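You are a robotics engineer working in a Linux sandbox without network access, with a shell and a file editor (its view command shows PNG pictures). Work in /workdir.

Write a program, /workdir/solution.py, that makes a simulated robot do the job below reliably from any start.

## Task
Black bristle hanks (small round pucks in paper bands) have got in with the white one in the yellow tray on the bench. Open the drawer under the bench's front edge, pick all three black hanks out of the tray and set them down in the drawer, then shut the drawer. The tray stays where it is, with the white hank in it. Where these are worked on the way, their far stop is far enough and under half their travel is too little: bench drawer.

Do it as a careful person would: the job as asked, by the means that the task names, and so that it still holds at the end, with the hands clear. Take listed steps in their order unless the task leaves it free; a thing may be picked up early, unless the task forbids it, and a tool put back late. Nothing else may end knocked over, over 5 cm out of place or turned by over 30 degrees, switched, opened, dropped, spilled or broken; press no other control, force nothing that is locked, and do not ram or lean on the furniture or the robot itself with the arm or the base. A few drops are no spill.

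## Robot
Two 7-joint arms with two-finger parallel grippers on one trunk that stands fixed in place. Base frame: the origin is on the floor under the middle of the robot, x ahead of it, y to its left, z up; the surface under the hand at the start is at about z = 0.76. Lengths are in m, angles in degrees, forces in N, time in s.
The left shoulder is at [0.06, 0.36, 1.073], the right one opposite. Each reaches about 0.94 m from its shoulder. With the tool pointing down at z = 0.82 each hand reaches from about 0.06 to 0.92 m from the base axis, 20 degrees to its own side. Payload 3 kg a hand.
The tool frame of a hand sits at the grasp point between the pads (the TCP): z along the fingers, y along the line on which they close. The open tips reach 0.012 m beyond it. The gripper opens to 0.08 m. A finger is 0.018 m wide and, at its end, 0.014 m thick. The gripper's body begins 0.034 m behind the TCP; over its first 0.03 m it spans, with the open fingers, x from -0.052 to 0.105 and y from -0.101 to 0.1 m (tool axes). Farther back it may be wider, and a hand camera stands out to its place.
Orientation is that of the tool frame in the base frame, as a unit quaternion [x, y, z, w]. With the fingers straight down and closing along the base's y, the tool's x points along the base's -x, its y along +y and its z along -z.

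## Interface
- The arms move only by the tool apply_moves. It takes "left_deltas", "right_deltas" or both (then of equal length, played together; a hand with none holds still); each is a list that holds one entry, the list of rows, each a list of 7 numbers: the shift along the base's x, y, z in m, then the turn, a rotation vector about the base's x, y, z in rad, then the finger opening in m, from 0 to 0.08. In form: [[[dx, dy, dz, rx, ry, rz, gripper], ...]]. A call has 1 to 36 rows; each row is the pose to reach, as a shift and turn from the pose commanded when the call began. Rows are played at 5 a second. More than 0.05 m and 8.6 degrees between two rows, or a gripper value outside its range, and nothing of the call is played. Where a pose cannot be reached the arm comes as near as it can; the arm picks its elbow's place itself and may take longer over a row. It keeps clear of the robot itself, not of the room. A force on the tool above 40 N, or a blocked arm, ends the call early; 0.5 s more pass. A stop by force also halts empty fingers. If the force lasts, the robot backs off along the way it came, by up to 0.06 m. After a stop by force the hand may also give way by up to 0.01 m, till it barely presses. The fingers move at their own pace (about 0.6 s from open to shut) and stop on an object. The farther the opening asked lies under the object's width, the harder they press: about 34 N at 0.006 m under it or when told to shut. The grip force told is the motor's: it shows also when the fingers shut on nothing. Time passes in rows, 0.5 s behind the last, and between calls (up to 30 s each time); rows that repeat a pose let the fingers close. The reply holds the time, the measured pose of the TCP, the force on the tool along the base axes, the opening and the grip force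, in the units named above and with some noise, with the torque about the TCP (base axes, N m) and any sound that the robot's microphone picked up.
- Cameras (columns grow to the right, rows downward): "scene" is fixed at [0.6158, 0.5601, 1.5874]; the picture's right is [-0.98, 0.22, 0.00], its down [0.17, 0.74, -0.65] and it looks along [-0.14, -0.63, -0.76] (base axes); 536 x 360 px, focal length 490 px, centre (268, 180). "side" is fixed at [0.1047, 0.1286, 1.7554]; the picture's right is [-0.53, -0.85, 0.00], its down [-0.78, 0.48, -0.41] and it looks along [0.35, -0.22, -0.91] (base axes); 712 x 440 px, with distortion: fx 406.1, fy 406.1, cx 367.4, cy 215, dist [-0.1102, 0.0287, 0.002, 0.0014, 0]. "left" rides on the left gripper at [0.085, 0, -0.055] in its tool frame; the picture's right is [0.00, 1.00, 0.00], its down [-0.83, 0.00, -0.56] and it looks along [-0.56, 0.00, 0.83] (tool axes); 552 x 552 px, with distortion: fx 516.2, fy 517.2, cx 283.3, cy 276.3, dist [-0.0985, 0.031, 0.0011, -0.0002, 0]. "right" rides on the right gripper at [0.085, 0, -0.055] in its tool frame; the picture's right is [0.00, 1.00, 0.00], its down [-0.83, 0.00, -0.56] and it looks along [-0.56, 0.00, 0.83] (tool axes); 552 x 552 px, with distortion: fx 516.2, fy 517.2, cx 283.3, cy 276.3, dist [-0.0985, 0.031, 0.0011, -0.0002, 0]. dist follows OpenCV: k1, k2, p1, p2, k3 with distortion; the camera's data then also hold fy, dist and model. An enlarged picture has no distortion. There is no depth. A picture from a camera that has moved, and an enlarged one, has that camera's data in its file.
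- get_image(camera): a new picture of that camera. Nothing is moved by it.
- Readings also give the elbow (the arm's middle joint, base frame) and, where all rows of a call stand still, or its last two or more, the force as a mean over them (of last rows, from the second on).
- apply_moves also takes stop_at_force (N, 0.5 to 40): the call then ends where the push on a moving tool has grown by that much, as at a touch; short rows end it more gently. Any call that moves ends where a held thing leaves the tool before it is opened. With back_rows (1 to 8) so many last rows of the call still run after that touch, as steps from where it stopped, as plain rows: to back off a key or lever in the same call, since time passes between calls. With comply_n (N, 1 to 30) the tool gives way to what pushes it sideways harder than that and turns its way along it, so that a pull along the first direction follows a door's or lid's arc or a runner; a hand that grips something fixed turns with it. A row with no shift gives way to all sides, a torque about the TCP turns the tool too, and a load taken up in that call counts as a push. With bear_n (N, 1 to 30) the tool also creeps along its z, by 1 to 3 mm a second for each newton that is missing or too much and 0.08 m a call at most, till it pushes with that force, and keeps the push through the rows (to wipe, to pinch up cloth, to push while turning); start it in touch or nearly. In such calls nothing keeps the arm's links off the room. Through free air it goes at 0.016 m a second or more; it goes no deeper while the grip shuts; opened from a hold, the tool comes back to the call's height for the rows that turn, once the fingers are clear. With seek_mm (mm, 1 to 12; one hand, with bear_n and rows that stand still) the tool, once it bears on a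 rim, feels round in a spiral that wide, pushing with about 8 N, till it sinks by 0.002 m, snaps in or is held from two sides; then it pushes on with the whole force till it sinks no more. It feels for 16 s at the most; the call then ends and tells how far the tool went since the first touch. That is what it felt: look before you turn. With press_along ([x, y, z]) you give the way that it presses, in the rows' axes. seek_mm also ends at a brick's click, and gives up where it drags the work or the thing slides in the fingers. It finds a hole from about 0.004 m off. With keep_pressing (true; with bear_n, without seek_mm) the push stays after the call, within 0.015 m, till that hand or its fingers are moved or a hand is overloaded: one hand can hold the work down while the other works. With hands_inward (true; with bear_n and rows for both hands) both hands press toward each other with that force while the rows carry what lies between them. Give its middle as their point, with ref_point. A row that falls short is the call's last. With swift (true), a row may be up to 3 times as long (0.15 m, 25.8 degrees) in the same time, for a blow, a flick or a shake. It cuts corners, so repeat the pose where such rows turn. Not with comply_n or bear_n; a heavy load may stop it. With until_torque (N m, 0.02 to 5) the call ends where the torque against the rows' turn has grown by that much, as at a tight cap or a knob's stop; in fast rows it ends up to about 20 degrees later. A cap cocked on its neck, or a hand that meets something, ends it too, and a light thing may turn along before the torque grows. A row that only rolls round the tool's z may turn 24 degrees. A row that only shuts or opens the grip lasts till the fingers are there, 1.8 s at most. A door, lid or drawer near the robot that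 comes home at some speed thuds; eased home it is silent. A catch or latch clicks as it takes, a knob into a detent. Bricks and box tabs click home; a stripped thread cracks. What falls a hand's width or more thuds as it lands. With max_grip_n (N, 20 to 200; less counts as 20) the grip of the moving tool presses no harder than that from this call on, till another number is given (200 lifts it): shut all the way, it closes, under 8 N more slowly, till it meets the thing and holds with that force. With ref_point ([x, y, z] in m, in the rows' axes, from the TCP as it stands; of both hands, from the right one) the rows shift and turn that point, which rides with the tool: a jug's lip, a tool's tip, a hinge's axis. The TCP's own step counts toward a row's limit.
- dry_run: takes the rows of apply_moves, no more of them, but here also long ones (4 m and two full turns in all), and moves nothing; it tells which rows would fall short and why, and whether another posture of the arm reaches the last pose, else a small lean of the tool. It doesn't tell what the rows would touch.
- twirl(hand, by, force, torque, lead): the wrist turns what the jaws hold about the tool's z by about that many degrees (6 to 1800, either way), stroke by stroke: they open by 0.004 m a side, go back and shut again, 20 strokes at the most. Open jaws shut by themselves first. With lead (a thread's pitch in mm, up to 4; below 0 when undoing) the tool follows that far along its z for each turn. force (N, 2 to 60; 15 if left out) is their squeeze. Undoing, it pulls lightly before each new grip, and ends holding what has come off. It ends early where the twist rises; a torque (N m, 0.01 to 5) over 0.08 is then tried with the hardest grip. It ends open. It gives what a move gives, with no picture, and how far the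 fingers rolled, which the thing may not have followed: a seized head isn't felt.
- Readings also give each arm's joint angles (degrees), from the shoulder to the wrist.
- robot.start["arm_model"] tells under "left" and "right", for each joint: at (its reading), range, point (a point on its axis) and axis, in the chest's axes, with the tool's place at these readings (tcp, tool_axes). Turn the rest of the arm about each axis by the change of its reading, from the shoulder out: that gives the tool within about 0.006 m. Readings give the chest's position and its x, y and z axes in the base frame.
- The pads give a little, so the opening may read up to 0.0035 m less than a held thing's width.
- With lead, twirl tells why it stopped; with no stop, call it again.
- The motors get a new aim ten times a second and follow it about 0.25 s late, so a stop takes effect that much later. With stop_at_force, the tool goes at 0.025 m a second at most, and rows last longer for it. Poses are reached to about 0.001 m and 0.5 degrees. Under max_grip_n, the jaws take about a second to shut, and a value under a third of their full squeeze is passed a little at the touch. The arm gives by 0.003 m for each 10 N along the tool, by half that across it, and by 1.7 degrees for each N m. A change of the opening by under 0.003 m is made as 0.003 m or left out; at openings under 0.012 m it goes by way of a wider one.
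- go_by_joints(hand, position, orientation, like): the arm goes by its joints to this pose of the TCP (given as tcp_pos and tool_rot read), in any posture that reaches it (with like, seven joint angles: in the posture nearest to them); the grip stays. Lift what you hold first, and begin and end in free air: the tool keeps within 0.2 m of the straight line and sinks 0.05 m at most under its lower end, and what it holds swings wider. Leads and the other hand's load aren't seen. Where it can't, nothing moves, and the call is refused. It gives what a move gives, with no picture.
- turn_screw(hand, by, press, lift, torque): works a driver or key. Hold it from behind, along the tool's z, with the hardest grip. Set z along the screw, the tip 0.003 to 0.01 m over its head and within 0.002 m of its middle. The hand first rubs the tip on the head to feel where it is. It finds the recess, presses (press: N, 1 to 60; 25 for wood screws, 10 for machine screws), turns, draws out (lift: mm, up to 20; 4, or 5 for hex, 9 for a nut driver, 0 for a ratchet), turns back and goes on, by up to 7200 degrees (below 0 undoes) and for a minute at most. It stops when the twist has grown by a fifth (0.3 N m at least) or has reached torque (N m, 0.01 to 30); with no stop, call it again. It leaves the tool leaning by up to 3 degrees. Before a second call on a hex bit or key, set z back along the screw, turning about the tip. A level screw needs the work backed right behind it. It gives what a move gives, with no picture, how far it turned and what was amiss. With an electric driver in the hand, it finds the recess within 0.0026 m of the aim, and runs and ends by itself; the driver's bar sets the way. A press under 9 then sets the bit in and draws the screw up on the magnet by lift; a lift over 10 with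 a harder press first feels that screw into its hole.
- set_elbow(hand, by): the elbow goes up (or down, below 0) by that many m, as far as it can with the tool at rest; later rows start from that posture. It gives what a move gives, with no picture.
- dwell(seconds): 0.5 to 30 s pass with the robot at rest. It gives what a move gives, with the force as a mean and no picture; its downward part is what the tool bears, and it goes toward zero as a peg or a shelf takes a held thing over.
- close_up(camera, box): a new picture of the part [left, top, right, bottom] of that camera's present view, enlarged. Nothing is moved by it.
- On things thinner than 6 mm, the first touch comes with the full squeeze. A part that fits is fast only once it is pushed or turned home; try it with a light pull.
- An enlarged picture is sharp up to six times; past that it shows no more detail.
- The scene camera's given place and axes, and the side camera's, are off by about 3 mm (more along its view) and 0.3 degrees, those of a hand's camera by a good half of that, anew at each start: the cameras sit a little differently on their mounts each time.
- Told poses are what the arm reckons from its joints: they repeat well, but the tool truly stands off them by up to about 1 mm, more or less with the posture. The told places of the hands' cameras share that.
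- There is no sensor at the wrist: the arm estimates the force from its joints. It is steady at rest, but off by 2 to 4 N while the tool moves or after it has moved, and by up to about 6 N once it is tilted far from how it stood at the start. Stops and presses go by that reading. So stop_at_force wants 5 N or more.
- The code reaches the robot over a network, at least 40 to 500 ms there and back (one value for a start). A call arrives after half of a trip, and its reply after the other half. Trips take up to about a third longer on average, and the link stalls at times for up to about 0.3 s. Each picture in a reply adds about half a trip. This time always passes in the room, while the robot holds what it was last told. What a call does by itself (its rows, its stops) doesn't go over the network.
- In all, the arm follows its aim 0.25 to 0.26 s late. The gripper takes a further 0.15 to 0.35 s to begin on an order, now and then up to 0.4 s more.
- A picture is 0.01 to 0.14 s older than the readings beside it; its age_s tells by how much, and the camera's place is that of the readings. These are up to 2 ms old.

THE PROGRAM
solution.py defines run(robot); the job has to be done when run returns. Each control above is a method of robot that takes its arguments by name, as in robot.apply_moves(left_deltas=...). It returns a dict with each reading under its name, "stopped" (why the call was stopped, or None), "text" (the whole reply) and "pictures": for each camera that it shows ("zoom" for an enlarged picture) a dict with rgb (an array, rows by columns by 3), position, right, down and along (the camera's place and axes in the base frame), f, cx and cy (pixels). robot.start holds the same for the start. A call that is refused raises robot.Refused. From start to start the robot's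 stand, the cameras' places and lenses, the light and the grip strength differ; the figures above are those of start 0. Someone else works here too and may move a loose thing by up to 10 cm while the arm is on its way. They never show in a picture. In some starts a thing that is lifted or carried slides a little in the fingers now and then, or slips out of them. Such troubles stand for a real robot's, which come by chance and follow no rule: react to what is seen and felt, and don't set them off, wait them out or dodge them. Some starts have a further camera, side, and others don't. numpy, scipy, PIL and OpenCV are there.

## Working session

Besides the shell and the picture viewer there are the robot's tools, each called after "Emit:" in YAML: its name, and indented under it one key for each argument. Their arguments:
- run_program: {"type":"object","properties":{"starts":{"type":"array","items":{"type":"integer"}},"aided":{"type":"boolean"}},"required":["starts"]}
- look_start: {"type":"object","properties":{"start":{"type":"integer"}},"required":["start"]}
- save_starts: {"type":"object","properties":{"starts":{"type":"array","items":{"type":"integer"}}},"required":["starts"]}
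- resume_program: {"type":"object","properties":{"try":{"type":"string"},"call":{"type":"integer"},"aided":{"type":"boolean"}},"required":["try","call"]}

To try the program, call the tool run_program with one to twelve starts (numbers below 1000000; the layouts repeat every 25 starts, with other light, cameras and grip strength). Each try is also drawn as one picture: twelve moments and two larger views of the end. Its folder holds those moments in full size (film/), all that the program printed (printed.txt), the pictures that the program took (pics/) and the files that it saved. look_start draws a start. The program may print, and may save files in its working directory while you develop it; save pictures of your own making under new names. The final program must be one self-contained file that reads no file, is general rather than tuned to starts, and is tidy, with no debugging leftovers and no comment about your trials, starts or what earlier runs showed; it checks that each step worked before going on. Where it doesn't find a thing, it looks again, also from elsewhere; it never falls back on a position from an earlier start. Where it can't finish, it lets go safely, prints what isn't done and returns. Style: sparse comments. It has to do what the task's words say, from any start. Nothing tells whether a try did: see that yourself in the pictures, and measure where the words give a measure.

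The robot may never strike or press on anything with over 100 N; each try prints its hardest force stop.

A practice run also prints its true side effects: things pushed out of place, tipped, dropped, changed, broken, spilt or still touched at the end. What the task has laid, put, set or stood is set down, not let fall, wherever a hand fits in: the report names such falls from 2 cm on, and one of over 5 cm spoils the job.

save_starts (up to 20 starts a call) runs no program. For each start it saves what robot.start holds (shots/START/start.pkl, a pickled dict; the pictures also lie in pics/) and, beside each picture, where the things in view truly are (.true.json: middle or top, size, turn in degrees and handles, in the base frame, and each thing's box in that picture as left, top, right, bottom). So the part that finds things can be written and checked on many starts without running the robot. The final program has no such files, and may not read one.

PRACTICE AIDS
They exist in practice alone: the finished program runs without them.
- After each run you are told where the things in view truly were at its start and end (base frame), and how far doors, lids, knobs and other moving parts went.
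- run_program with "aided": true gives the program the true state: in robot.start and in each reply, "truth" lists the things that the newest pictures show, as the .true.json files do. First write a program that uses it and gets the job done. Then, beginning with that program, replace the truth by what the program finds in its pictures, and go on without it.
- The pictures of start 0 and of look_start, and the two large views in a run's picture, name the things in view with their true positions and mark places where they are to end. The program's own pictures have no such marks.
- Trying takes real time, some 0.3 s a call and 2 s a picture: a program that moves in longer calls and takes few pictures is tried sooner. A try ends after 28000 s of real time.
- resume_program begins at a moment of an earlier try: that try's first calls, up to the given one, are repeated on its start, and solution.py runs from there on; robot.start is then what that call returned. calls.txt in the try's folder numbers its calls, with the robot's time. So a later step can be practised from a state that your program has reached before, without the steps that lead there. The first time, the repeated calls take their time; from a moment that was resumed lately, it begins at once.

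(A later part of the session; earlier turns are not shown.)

Emit:
run_program:
  starts: [30,31,32,33,34,35,36,37]
  aided: true

```text
start 30: the program ran to its end; ended at 269 s after 133 calls; force stops 0; side effects: black hank was dropped, not set down; black bristle hank was let fall 16 cm into its place; picture: runs/011_start30/film.png
truly, at the start (base frame, m): bench drawer middle [0.658, -0.02, 0.669], slid to 0.0 (shut 0.0, open 0.25); black bristle hank middle [0.705, -0.006, 0.778], turned -90.0 degrees; black bristle hank middle [0.705, 0.078, 0.778], turned -90.0 degrees; black bristle hank middle [0.805, -0.006, 0.778], turned -90.0 degrees; paper band middle [0.705, -0.006, 0.778], turned -90.0 degrees; paper band middle [0.705, 0.078, 0.778], turned -90.0 degrees; yellow hank tray middle [0.753, 0.036, 0.782], turned -90.0 degrees; paper band middle [0.805, -0.006, 0.778], turned -90.0 degrees; dotted arm cloth middle [0.86, -0.242, 0.766], its own corners [[0.797, -0.109, 0.763], [0.825, -0.381, 0.763], [0.83, -0.382, 0.769], [0.803, -0.111, 0.769]], 53% lying open; bristle hank middle [0.805, 0.078, 0.778], turned -90.0 degrees; paper band middle [0.805, 0.078, 0.778], turned -90.0 degrees; bristle hank middle [0.85, 0.372, 0.774], turned -20.0 degrees; paper band middle [0.85, 0.372, 0.774], turned -20.0 degrees
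truly, at the end (base frame, m): bench drawer middle [0.414, -0.02, 0.669], slid to 0.2439 (shut 0.0, open 0.25); black bristle hank middle [0.396, 0.067, 0.662], turned -93.0 degrees; bench drawer's inside top [0.466, -0.02, 0.648], turned -90.0 degrees; black bristle hank middle [0.563, 0.026, 0.774], turned -38.0 degrees; black bristle hank middle [0.806, -0.006, 0.778], turned -90.0 degrees; paper band middle [0.563, 0.026, 0.774], turned -38.0 degrees; yellow hank tray middle [0.753, 0.036, 0.782], turned -90.0 degrees; paper band middle [0.806, -0.006, 0.778], turned -90.0 degrees; bristle hank middle [0.805, 0.078, 0.778], turned -90.0 degrees; paper band middle [0.805, 0.078, 0.778], turned -90.0 degrees; bristle hank middle [0.456, 0.13, 0.662], turned 60.0 degrees; paper band middle [0.456, 0.13, 0.662], turned 60.0 degrees; paper band middle [0.396, 0.067, 0.662], turned -93.0 degrees; dotted arm cloth middle [0.86, -0.242, 0.766], its own corners [[0.797, -0.109, 0.763], [0.825, -0.381, 0.763], [0.83, -0.382, 0.769], [0.803, -0.111, 0.769]], 53% lying open
truly, parts that move: bench drawer slides from 0 (shut) to 250 (open) mm: 0 at the start, 0 to 243.9 on the way, 243.9 at the end; blue rod lock knob turns from 0 (shut) to 120 (open) degrees: -0 at the start, -0 to -0 on the way, -0 at the end; taped feeder weight slides from 50 (shut) to 158 (open) mm: 49.4 at the start, 49.4 to 49.4 on the way, 49.4 at the end; black feeder lever turns from 0 (shut) to 8 (open) degrees: -0 at the start, -0 to -0 on the way, -0 at the end; picker slide slides from 0 (shut) to 22 (open) mm: -0 at the start, -0 to -0 on the way, -0 at the end; white clamp lever turns from 0 (shut) to 60 (open) degrees: 0 at the start, 0 to 0 on the way, 0 at the end
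drop hank [-0.014 -0.066] [([-0.002, -0.062, 0.031], 40)] view 11
drop edge [-0.234  0.025] [([-0.357, 0.032, -0.098], 180)] view 18
drop moving [-0.092  0.058] [([-0.028, -0.009, 0.018], 0)] view 25
drop hank [0.03  0.025] [([0.004, 0.01, 0.018], 0)] view 29
drop rim [-0.123 -0.007] [([-0.19, -0.009, 0.014], 180)] view 33
cam [-2.33603278e-03 -2.46461779e-05]
cpu 4.4

start 31: the program ran to its end; ended at 232 s after 119 calls; force stops 0; side effects: black hank was dropped, not set down; black bristle hank was let fall 7 cm into its place; picture: runs/011_start31/film.png
truly, at the start (base frame, m): bench drawer middle [0.658, -0.07, 0.669], slid to 0.0 (shut 0.0, open 0.25); black bristle hank middle [0.705, -0.056, 0.778], turned -90.0 degrees; black bristle hank middle [0.705, 0.028, 0.778], turned -90.0 degrees; black bristle hank middle [0.805, -0.056, 0.778], turned -90.0 degrees; paper band middle [0.705, 0.028, 0.778], turned -90.0 degrees; paper band middle [0.705, -0.056, 0.778], turned -90.0 degrees; yellow hank tray middle [0.753, -0.014, 0.782], turned -90.0 degrees; bristle hank middle [0.805, 0.028, 0.778], turned -90.0 degrees; paper band middle [0.805, 0.028, 0.778], turned -90.0 degrees; dotted arm cloth middle [0.86, -0.292, 0.766], its own corners [[0.797, -0.159, 0.763], [0.825, -0.431, 0.763], [0.83, -0.432, 0.769], [0.803, -0.161, 0.769]], 53% lying open; paper band middle [0.805, -0.056, 0.778], turned -90.0 degrees; bristle hank middle [0.85, 0.322, 0.774], turned -20.0 degrees; paper band middle [0.85, 0.322, 0.774], turned -20.0 degrees; black feeder lever middle [0.922, 0.264, 0.831], turned to -0.0 degrees (shut 0.0, open 8.0); blue rod lock knob middle [0.969, 0.264, 0.996], turned to -0.0 degrees (shut 0.0, open 120.0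)
truly, at the end (base frame, m): bench drawer middle [0.414, -0.07, 0.669], slid to 0.2437 (shut 0.0, open 0.25); black bristle hank middle [0.715, 0.021, 0.778], turned -92.0 degrees; bench drawer's inside top [0.466, -0.07, 0.648], turned -90.0 degrees; black bristle hank middle [0.598, -0.01, 0.774], turned -92.0 degrees; black bristle hank middle [0.801, -0.069, 0.791], turned 123.0 degrees; paper band middle [0.598, -0.01, 0.774], turned -92.0 degrees; paper band middle [0.715, 0.021, 0.778], turned -92.0 degrees; yellow hank tray middle [0.753, -0.014, 0.782], turned -90.0 degrees; paper band middle [0.801, -0.069, 0.791], turned 123.0 degrees; bristle hank middle [0.805, 0.028, 0.778], turned -90.0 degrees; paper band middle [0.805, 0.028, 0.778], turned -90.0 degrees; blue rod lock knob middle [0.969, 0.264, 0.996], turned to -0.0 degrees (shut 0.0, open 120.0); bristle hank middle [0.456, 0.08, 0.662], turned 60.0 degrees; paper band middle [0.456, 0.08, 0.662], turned 60.0 degrees; taped feeder weight middle [0.995, 0.215, 1.162], slid to 0.0494 (shut 0.05, open 0.158); black feeder lever middle [0.922, 0.264, 0.831], turned to -0.0 degrees (shut 0.0, open 8.0)
truly, parts that move: bench drawer slides from 0 (shut) to 250 (open) mm: 0 at the start, 0 to 243.7 on the way, 243.7 at the end; black feeder lever turns from 0 (shut) to 8 (open) degrees: -0 at the start, -0 to -0 on the way, -0 at the end; blue rod lock knob turns from 0 (shut) to 120 (open) degrees: -0 at the start, -0 to -0 on the way, -0 at the end; taped feeder weight slides from 50 (shut) to 158 (open) mm: 49.4 at the start, 49.4 to 49.4 on the way, 49.4 at the end; picker slide slides from 0 (shut) to 22 (open) mm: -0 at the start, -0 to -0 on the way, -0 at the end; white clamp lever turns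 from 0 (shut) to 60 (open) degrees: 0 at the start, 0 to 0 on the way, 0 at the end
drop rim [-0.11   0.004] [([-0.156, 0.004, 0.014], 180)] view 11
drop moving [-0.128  0.025] [([-0.05, 0.022, 0.018], 0)] view 18
drop rim [-0.097  0.032] [([-0.034, 0.032, 0.018], 180)] view 22
drop hank [0.027 0.025] [([-0.04, 0.036, 0.018], 180)] view 29
exp no black hank is within reach
cam [-0.00061656  0.0009525 ]
cpu 4.0

start 32: the program ran to its end; ended at 224 s after 106 calls; force stops 0; side effects: black hank was dropped, not set down; picture: runs/011_start32/film.png
truly, at the start (base frame, m): bench drawer middle [0.658, 0.03, 0.669], slid to 0.0 (shut 0.0, open 0.25); black bristle hank middle [0.705, 0.044, 0.778], turned -90.0 degrees; black bristle hank middle [0.705, 0.128, 0.778], turned -90.0 degrees; black bristle hank middle [0.805, 0.044, 0.778], turned -90.0 degrees; paper band middle [0.705, 0.128, 0.778], turned -90.0 degrees; blue rod lock knob middle [0.969, 0.364, 0.996], turned to -0.0 degrees (shut 0.0, open 120.0); yellow hank tray middle [0.753, 0.086, 0.782], turned -90.0 degrees; bristle hank middle [0.805, 0.128, 0.778], turned -90.0 degrees; paper band middle [0.805, 0.128, 0.778], turned -90.0 degrees; paper band middle [0.705, 0.044, 0.778], turned -90.0 degrees; bristle hank middle [0.85, 0.422, 0.774], turned -20.0 degrees; paper band middle [0.85, 0.422, 0.774], turned -20.0 degrees; black feeder lever middle [0.922, 0.364, 0.831], turned to -0.0 degrees (shut 0.0, open 8.0); dotted arm cloth middle [0.86, -0.192, 0.766], its own corners [[0.797, -0.059, 0.763], [0.825, -0.331, 0.763], [0.83, -0.332, 0.769], [0.803, -0.061, 0.769]], 53% lying open; taped feeder weight middle [0.995, 0.315, 1.162], slid to 0.0494 (shut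 0.05, open 0.158); paper band middle [0.805, 0.044, 0.778], turned -90.0 degrees
truly, at the end (base frame, m): bench drawer middle [0.413, 0.03, 0.669], slid to 0.2445 (shut 0.0, open 0.25); black bristle hank middle [0.714, 0.088, 0.778], turned -142.0 degrees; bench drawer's inside top [0.465, 0.03, 0.648], turned -90.0 degrees; black bristle hank middle [0.497, 0.016, 0.662], turned -93.0 degrees; black bristle hank middle [0.622, 0.083, 0.787], turned -90.0 degrees; paper band middle [0.622, 0.083, 0.787], turned -90.0 degrees; paper band middle [0.714, 0.088, 0.778], turned -142.0 degrees; yellow hank tray middle [0.753, 0.086, 0.782], turned -90.0 degrees; bristle hank middle [0.805, 0.128, 0.778], turned -90.0 degrees; paper band middle [0.805, 0.128, 0.778], turned -90.0 degrees; paper band middle [0.497, 0.016, 0.662], turned -93.0 degrees; blue rod lock knob middle [0.969, 0.364, 0.996], turned to -0.0 degrees (shut 0.0, open 120.0); bristle hank middle [0.456, 0.18, 0.662], turned 60.0 degrees; paper band middle [0.456, 0.18, 0.662], turned 60.0 degrees; taped feeder weight middle [0.995, 0.315, 1.162], slid to 0.0494 (shut 0.05, open 0.158); dotted arm cloth middle [0.86, -0.192, 0.766], its own corners [[0.797, -0.059, 0.763], [0.825, -0.331, 0.763], [0.83, -0.332, 0.769], [0.803, -0.061, 0.769]], 53% lying open
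truly, parts that move: bench drawer slides from 0 (shut) to 250 (open) mm: 0 at the start, 0 to 244.5 on the way, 244.5 at the end; blue rod lock knob turns from 0 (shut) to 120 (open) degrees: -0 at the start, -0 to -0 on the way, -0 at the end; black feeder lever turns from 0 (shut) to 8 (open) degrees: -0 at the start, -0 to -0 on the way, -0 at the end; taped feeder weight slides from 50 (shut) to 158 (open) mm: 49.4 at the start, 49.4 to 49.4 on the way, 49.4 at the end; picker slide slides from 0 (shut) to 22 (open) mm: -0 at the start, -0 to -0 on the way, -0 at the end; white clamp lever turns from 0 (shut) to 60 (open) degrees: 0 at the start, 0 to 0 on the way, 0 at the end
drop edge [-0.227 -0.069] [([-0.257, -0.069, -0.098], 180)] view 12
drop hank [ 0.03  -0.031] [([-0.04, 0.003, 0.018], 180)] view 19
drop rim [-0.115 -0.002] [([-0.131, -0.001, 0.027], 90)] view 26
exp no black hank is within reach
cam [0.00010811 0.00038262]
cpu 3.7

start 33: the program ran to its end; ended at 213 s after 97 calls; force stops 0; side effects: black hank was dropped, not set down; picture: runs/011_start33/film.png
truly, at the start (base frame, m): bench drawer middle [0.658, -0.02, 0.669], slid to 0.0 (shut 0.0, open 0.25); black bristle hank middle [0.705, -0.006, 0.778], turned -90.0 degrees; black bristle hank middle [0.705, 0.078, 0.778], turned -90.0 degrees; black bristle hank middle [0.805, -0.006, 0.778], turned -90.0 degrees; paper band middle [0.705, 0.078, 0.778], turned -90.0 degrees; paper band middle [0.705, -0.006, 0.778], turned -90.0 degrees; yellow hank tray middle [0.753, 0.036, 0.782], turned -90.0 degrees; bristle hank middle [0.805, 0.078, 0.778], turned -90.0 degrees; paper band middle [0.805, 0.078, 0.778], turned -90.0 degrees; bristle hank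 middle [0.85, 0.372, 0.774], turned -20.0 degrees; paper band middle [0.85, 0.372, 0.774], turned -20.0 degrees; black feeder lever middle [0.922, 0.314, 0.831], turned to -0.0 degrees (shut 0.0, open 8.0); dotted arm cloth middle [0.86, -0.242, 0.766], its own corners [[0.797, -0.109, 0.763], [0.825, -0.381, 0.763], [0.83, -0.382, 0.769], [0.803, -0.111, 0.769]], 53% lying open; paper band middle [0.805, -0.006, 0.778], turned -90.0 degrees; bristle hank middle [0.868, 0.435, 0.774], turned -90.0 degrees; paper band middle [0.868, 0.435, 0.774], turned -90.0 degrees
truly, at the end (base frame, m): bench drawer middle [0.414, -0.02, 0.669], slid to 0.2441 (shut 0.0, open 0.25); black bristle hank middle [0.577, 0.047, 0.774], turned -90.0 degrees; bench drawer's inside top [0.466, -0.02, 0.648], turned -90.0 degrees; black bristle hank middle [0.434, -0.085, 0.662], turned -90.0 degrees; black bristle hank middle [0.764, 0.023, 0.778], turned 14.0 degrees; paper band middle [0.577, 0.047, 0.774], turned -90.0 degrees; paper band middle [0.764, 0.023, 0.778], turned 14.0 degrees; yellow hank tray middle [0.753, 0.036, 0.782], turned -90.0 degrees; bristle hank middle [0.805, 0.078, 0.778], turned -90.0 degrees; paper band middle [0.805, 0.078, 0.778], turned -90.0 degrees; blue rod lock knob middle [0.969, 0.314, 0.996], turned to -0.0 degrees (shut 0.0, open 120.0); bristle hank middle [0.456, 0.13, 0.662], turned 60.0 degrees; paper band middle [0.456, 0.13, 0.662], turned 60.0 degrees; taped feeder weight middle [0.995, 0.265, 1.162], slid to 0.0494 (shut 0.05, open 0.158); dotted arm cloth middle [0.86, -0.242, 0.766], its own corners [[0.797, -0.109, 0.763], [0.825, -0.381, 0.763], [0.83, -0.382, 0.769], [0.803, -0.111, 0.769]], 53% lying open; black feeder lever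 middle [0.922, 0.314, 0.831], turned to -0.0 degrees (shut 0.0, open 8.0)
truly, parts that move: bench drawer slides from 0 (shut) to 250 (open) mm: 0 at the start, 0 to 244.1 on the way, 244.1 at the end; black feeder lever turns from 0 (shut) to 8 (open) degrees: -0 at the start, -0 to -0 on the way, -0 at the end; blue rod lock knob turns from 0 (shut) to 120 (open) degrees: -0 at the start, -0 to -0 on the way, -0 at the end; taped feeder weight slides from 50 (shut) to 158 (open) mm: 49.4 at the start, 49.4 to 49.4 on the way, 49.4 at the end; picker slide slides from 0 (shut) to 22 (open) mm: -0 at the start, -0 to -0 on the way, -0 at the end; white clamp lever turns from 0 (shut) to 60 (open) degrees: 0 at the start, 0 to 0 on the way, 0 at the end
drop rim [-0.132  0.013] [([-0.177, 0.012, 0.014], 180)] view 11
drop edge [-0.226 -0.121] [([-0.32, -0.12, -0.098], 0)] view 18
drop hank [0.03  0.014] [([0.01, -0.012, 0.018], 180)] view 22
exp no black hank is within reach
cam [-0.0013493   0.00208811]
cpu 3.5

start 34: the program ran to its end; ended at 198 s after 91 calls; force stops 0; side effects: black hank was dropped, not set down; black hank was dropped, not set down; black bristle hank was let fall 5 cm into its place; black bristle hank was let fall 14 cm into its place; picture: runs/011_start34/film.png
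truly, at the start (base frame, m): bench drawer middle [0.658, -0.07, 0.669], slid to 0.0 (shut 0.0, open 0.25); black bristle hank middle [0.705, -0.056, 0.778], turned -90.0 degrees; black bristle hank middle [0.705, 0.028, 0.778], turned -90.0 degrees; black bristle hank middle [0.805, -0.056, 0.778], turned -90.0 degrees; paper band middle [0.705, 0.028, 0.778], turned -90.0 degrees; blue rod lock knob middle [0.969, 0.264, 0.996], turned to -0.0 degrees (shut 0.0, open 120.0); paper band middle [0.705, -0.056, 0.778], turned -90.0 degrees; yellow hank tray middle [0.753, -0.014, 0.782], turned -90.0 degrees; bristle hank middle [0.805, 0.028, 0.778], turned -90.0 degrees; paper band middle [0.805, 0.028, 0.778], turned -90.0 degrees; bristle hank middle [0.85, 0.322, 0.774], turned -20.0 degrees; paper band middle [0.85, 0.322, 0.774], turned -20.0 degrees; black feeder lever middle [0.922, 0.264, 0.831], turned to -0.0 degrees (shut 0.0, open 8.0)
truly, at the end (base frame, m): bench drawer middle [0.414, -0.07, 0.669], slid to 0.2441 (shut 0.0, open 0.25); black bristle hank middle [0.723, 0.025, 0.806], turned -92.0 degrees; bench drawer's inside top [0.466, -0.07, 0.648], turned -90.0 degrees; black bristle hank middle [0.722, 0.026, 0.778], turned -90.0 degrees; black bristle hank middle [0.447, -0.133, 0.662], turned -90.0 degrees; paper band middle [0.723, 0.025, 0.806], turned -92.0 degrees; paper band middle [0.722, 0.026, 0.778], turned -90.0 degrees; yellow hank tray middle [0.753, -0.014, 0.782], turned -90.0 degrees; bristle hank middle [0.805, 0.028, 0.778], turned -90.0 degrees; paper band middle [0.805, 0.028, 0.778], turned -90.0 degrees; blue rod lock knob middle [0.969, 0.264, 0.996], turned to -0.0 degrees (shut 0.0, open 120.0); bristle hank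 middle [0.456, 0.08, 0.662], turned 60.0 degrees; paper band middle [0.456, 0.08, 0.662], turned 60.0 degrees; taped feeder weight middle [0.995, 0.215, 1.162], slid to 0.0494 (shut 0.05, open 0.158); black feeder lever middle [0.922, 0.264, 0.831], turned to -0.0 degrees (shut 0.0, open 8.0); paper band middle [0.447, -0.133, 0.662], turned -90.0 degrees
truly, parts that move: bench drawer slides from 0 (shut) to 250 (open) mm: 0 at the start, 0 to 244.1 on the way, 244.1 at the end; blue rod lock knob turns from 0 (shut) to 120 (open) degrees: -0 at the start, -0 to -0 on the way, -0 at the end; black feeder lever turns from 0 (shut) to 8 (open) degrees: -0 at the start, -0 to -0 on the way, -0 at the end; taped feeder weight slides from 50 (shut) to 158 (open) mm: 49.4 at the start, 49.4 to 49.4 on the way, 49.4 at the end; picker slide slides from 0 (shut) to 22 (open) mm: -0 at the start, -0 to -0 on the way, -0 at the end; white clamp lever turns from 0 (shut) to 60 (open) degrees: 0 at the start, 0 to 0 on the way, 0 at the end
drop moving [-0.102  0.04 ] [([-0.033, 0.041, 0.018], 0)] view 11
drop moving [-0.115  0.034] [([-0.031, 0.04, 0.046], 0)] view 15
drop edge [-0.244 -0.117] [([-0.307, -0.118, -0.098], 0)] view 22
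exp no black hank is within reach
cam [-0.00039364 -0.00026969]
cpu 3.4

start 35: the program ran to its end; ended at 190 s after 89 calls; force stops 0; side effects: hank tray is still touched; picture: runs/011_start35/film.png
truly, at the start (base frame, m): bench drawer middle [0.658, 0.03, 0.669], slid to 0.0 (shut 0.0, open 0.25); black bristle hank middle [0.705, 0.044, 0.778], turned -90.0 degrees; black bristle hank middle [0.705, 0.128, 0.778], turned -90.0 degrees; black bristle hank middle [0.805, 0.044, 0.778], turned -90.0 degrees; paper band middle [0.705, 0.044, 0.778], turned -90.0 degrees; paper band middle [0.705, 0.128, 0.778], turned -90.0 degrees; yellow hank tray middle [0.753, 0.086, 0.782], turned -90.0 degrees; paper band middle [0.805, 0.044, 0.778], turned -90.0 degrees; dotted arm cloth middle [0.86, -0.192, 0.766], its own corners [[0.797, -0.059, 0.763], [0.825, -0.331, 0.763], [0.83, -0.332, 0.769], [0.803, -0.061, 0.769]], 53% lying open; bristle hank middle [0.805, 0.128, 0.778], turned -90.0 degrees; paper band middle [0.805, 0.128, 0.778], turned -90.0 degrees
truly, at the end (base frame, m): bench drawer middle [0.413, 0.03, 0.669], slid to 0.245 (shut 0.0, open 0.25); black bristle hank middle [0.706, 0.043, 0.778], turned -90.0 degrees; bench drawer's inside top [0.465, 0.03, 0.648], turned -90.0 degrees; black bristle hank middle [0.67, 0.043, 0.813], turned -90.0 degrees; black bristle hank middle [0.698, 0.109, 0.778], turned -94.0 degrees; paper band middle [0.706, 0.043, 0.778], turned -90.0 degrees; paper band middle [0.67, 0.043, 0.813], turned -90.0 degrees; yellow hank tray middle [0.754, 0.085, 0.782], turned -90.0 degrees; paper band middle [0.698, 0.109, 0.778], turned -94.0 degrees; bristle hank middle [0.806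, 0.127, 0.778], turned -90.0 degrees; paper band middle [0.806, 0.127, 0.778], turned -90.0 degrees; paper band middle [0.555, 0.04, 0.662], turned 10.0 degrees; paper band middle [0.555, 0.11, 0.662], turned -40.0 degrees; dotted arm cloth middle [0.86, -0.192, 0.766], its own corners [[0.797, -0.059, 0.763], [0.825, -0.331, 0.763], [0.83, -0.332, 0.769], [0.803, -0.061, 0.769]], 53% lying open; bristle hank middle [0.455, 0.18, 0.662], turned 60.0 degrees; hairpin wire middle [0.94, -0.171, 0.762], turned -83.0 degrees
truly, parts that move: bench drawer slides from 0 (shut) to 250 (open) mm: 0 at the start, 0 to 245 on the way, 245 at the end; blue rod lock knob turns from 0 (shut) to 120 (open) degrees: -0 at the start, -0 to -0 on the way, -0 at the end; taped feeder weight slides from 50 (shut) to 158 (open) mm: 49.4 at the start, 49.4 to 49.4 on the way, 49.4 at the end; black feeder lever turns from 0 (shut) to 8 (open) degrees: -0 at the start, -0 to -0 on the way, -0 at the end; picker slide slides from 0 (shut) to 22 (open) mm: -0 at the start, -0 to -0 on the way, -0 at the end; white clamp lever turns from 0 (shut) to 60 (open) degrees: 0 at the start, 0 to 0 on the way, 0 at the end
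drop rim [-0.092 -0.041] [([-0.085, -0.04, 0.053], 17)] view 12
drop hank [0.028 0.041] [([-0.055, 0.027, 0.018], 180)] view 19
exp stopped in row 3 (left hand): the force on the tool changed by as much as was asked; the commanded pose now lies on the row's line, as far along as the tool got
cam [-0.00022602  0.00073796]
cpu 3.4

start 36: the program crashed; ended at 142 s after 66 calls; force stops 0; side effects: black hank/cap tipped; picture: runs/011_start36/film.png
truly, at the start (base frame, m): bench drawer middle [0.658, -0.02, 0.669], slid to 0.0 (shut 0.0, open 0.25); black bristle hank middle [0.705, -0.006, 0.778], turned -90.0 degrees; black bristle hank middle [0.705, 0.078, 0.778], turned -90.0 degrees; black bristle hank middle [0.805, -0.006, 0.778], turned -90.0 degrees; paper band middle [0.705, 0.078, 0.778], turned -90.0 degrees; bristle hank middle [0.85, 0.372, 0.774], turned -20.0 degrees; paper band middle [0.85, 0.372, 0.774], turned -20.0 degrees; black feeder lever middle [0.922, 0.314, 0.831], turned to -0.0 degrees (shut 0.0, open 8.0); blue rod lock knob middle [0.969, 0.314, 0.996], turned to -0.0 degrees (shut 0.0, open 120.0); bristle hank middle [0.805, 0.078, 0.778], turned -90.0 degrees; paper band middle [0.805, 0.078, 0.778], turned -90.0 degrees; bristle hank middle [0.868, 0.435, 0.774], turned -90.0 degrees; paper band middle [0.868, 0.435, 0.774], turned -90.0 degrees; yellow hank tray middle [0.753, 0.036, 0.782], turned -90.0 degrees; paper band middle [0.705, -0.006, 0.778], turned -90.0 degrees; paper band middle [0.805, -0.006, 0.778], turned -90.0 degrees
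truly, at the end (base frame, m): bench drawer middle [0.413, -0.02, 0.669], slid to 0.2446 (shut 0.0, open 0.25); black bristle hank middle [0.706, -0.007, 0.778], turned -90.0 degrees; bench drawer's inside top [0.465, -0.02, 0.648], turned -90.0 degrees; black bristle hank middle [0.736, 0.043, 0.778], turned -73.0 degrees; black bristle hank middle [0.805, -0.006, 0.778], turned -90.0 degrees; paper band middle [0.706, -0.007, 0.778], turned -90.0 degrees; paper band middle [0.736, 0.043, 0.775], turned -68.0 degrees; yellow hank tray middle [0.753, 0.036, 0.782], turned -90.0 degrees; paper band middle [0.805, -0.006, 0.778], turned -90.0 degrees; bristle hank middle [0.805, 0.078, 0.778], turned -90.0 degrees; paper band middle [0.805, 0.078, 0.778], turned -90.0 degrees; dotted arm cloth middle [0.86, -0.242, 0.766], its own corners [[0.797, -0.109, 0.763], [0.825, -0.381, 0.763], [0.83, -0.382, 0.769], [0.803, -0.111, 0.769]], 53% lying open; hairpin wire middle [0.94, -0.221, 0.762], turned -83.0 degrees; hairpin wire middle [0.946, -0.216, 0.764], turned -84.0 degrees; hairpin wire middle [0.944, -0.22, 0.763], turned -81.0 degrees; hairpin wire middle [0.953, -0.212, 0.762], turned -85.0 degrees
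truly, parts that move: bench drawer slides from 0 (shut) to 250 (open) mm: 0 at the start, 0 to 244.6 on the way, 244.6 at the end; black feeder lever turns from 0 (shut) to 8 (open) degrees: -0 at the start, -0 to -0 on the way, -0 at the end; blue rod lock knob turns from 0 (shut) to 120 (open) degrees: -0 at the start, -0 to -0 on the way, -0 at the end; taped feeder weight slides from 50 (shut) to 158 (open) mm: 49.4 at the start, 49.4 to 49.4 on the way, 49.4 at the end; picker slide slides from 0 (shut) to 22 (open) mm: -0 at the start, -0 to -0 on the way, -0 at the end
drop hank [ 0.03  -0.039] [([-0.016, 0.008, 0.018], 180)] view 11
cpu 2.6
Traceback (most recent call last):
  File "solution.py", line 968, in run
    _run(spy)
    ~~~~^^^^^
  File "solution.py", line 894, in run
    arm.move(np.append(arm.tcp[:2], level))
    ~~~~~~~~^^^^^^^^^^^^^^^^^^^^^^^^^^^^^^^
  File "solution.py", line 462, in move
    raise Trouble(stopped)
<run_path>.Trouble: stopped in row 6 (right hand): the held thing left the tool; the commanded pose is now the measured one

start 37: the program ran to its end; ended at 189 s after 92 calls; force stops 0; side effects: black hank was dropped, not set down; black hank was dropped, not set down; black bristle hank was let fall 7 cm into its place; picture: runs/011_start37/film.png
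truly, at the start (base frame, m): bench drawer middle [0.708, -0.07, 0.669], slid to 0.0 (shut 0.0, open 0.25); black bristle hank middle [0.755, -0.056, 0.778], turned -90.0 degrees; black bristle hank middle [0.755, 0.028, 0.778], turned -90.0 degrees; black bristle hank middle [0.855, -0.056, 0.778], turned -90.0 degrees; paper band middle [0.755, -0.056, 0.778], turned -90.0 degrees; paper band middle [0.755, 0.028, 0.778], turned -90.0 degrees; yellow hank tray middle [0.803, -0.014, 0.782], turned -90.0 degrees; paper band middle [0.855, -0.056, 0.778], turned -90.0 degrees; dotted arm cloth middle [0.91, -0.292, 0.766], its own corners [[0.847, -0.159, 0.763], [0.875, -0.431, 0.763], [0.88, -0.432, 0.769], [0.853, -0.161, 0.769]], 53% lying open; bristle hank middle [0.855, 0.028, 0.778], turned -90.0 degrees; paper band middle [0.855, 0.028, 0.778], turned -90.0 degrees
truly, at the end (base frame, m): bench drawer middle [0.463, -0.07, 0.669], slid to 0.2447 (shut 0.0, open 0.25); black bristle hank middle [0.79, 0.031, 0.778], turned -90.0 degrees; bench drawer's inside top [0.515, -0.07, 0.648], turned -90.0 degrees; black bristle hank middle [0.504, -0.092, 0.675], turned -89.0 degrees; black bristle hank middle [0.855, -0.056, 0.778], turned -90.0 degrees; paper band middle [0.79, 0.031, 0.778], turned -90.0 degrees; yellow hank tray middle [0.803, -0.014, 0.782], turned -90.0 degrees; paper band middle [0.855, -0.056, 0.778], turned -90.0 degrees; bristle hank middle [0.855, 0.028, 0.778], turned -90.0 degrees; paper band middle [0.855, 0.028, 0.778], turned -90.0 degrees; paper band middle [0.504, -0.092, 0.675], turned -89.0 degrees; blue rod lock knob middle [1.019, 0.264, 0.996], turned to -0.0 degrees (shut 0.0, open 120.0); hex key middle [0.606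, -0.172, 0.65], turned -80.0 degrees; bristle hank middle [0.505, 0.08, 0.662], turned 60.0 degrees; paper band middle [0.505, 0.08, 0.662], turned 60.0 degrees; taped feeder weight middle [1.045, 0.215, 1.162], slid to 0.0494 (shut 0.05, open 0.158)
truly, parts that move: bench drawer slides from 0 (shut) to 250 (open) mm: 0 at the start, 0 to 244.7 on the way, 244.7 at the end; blue rod lock knob turns from 0 (shut) to 120 (open) degrees: -0 at the start, -0 to -0 on the way, -0 at the end; taped feeder weight slides from 50 (shut) to 158 (open) mm: 49.4 at the start, 49.4 to 49.4 on the way, 49.4 at the end; black feeder lever turns from 0 (shut) to 8 (open) degrees: -0 at the start, -0 to -0 on the way, -0 at the end; picker slide slides from 0 (shut) to 22 (open) mm: -0 at the start, -0 to -0 on the way, -0 at the end
drop edge [-0.224 -0.077] [([-0.3, -0.075, -0.085], 90)] view 11
drop moving [-0.109 -0.017] [([-0.038, -0.017, 0.018], 0)] view 18
drop moving [-0.093  0.047] [([-0.014, 0.048, 0.018], 0)] view 22
cam [-0.00138758  0.00140508]
cpu 3.5
```

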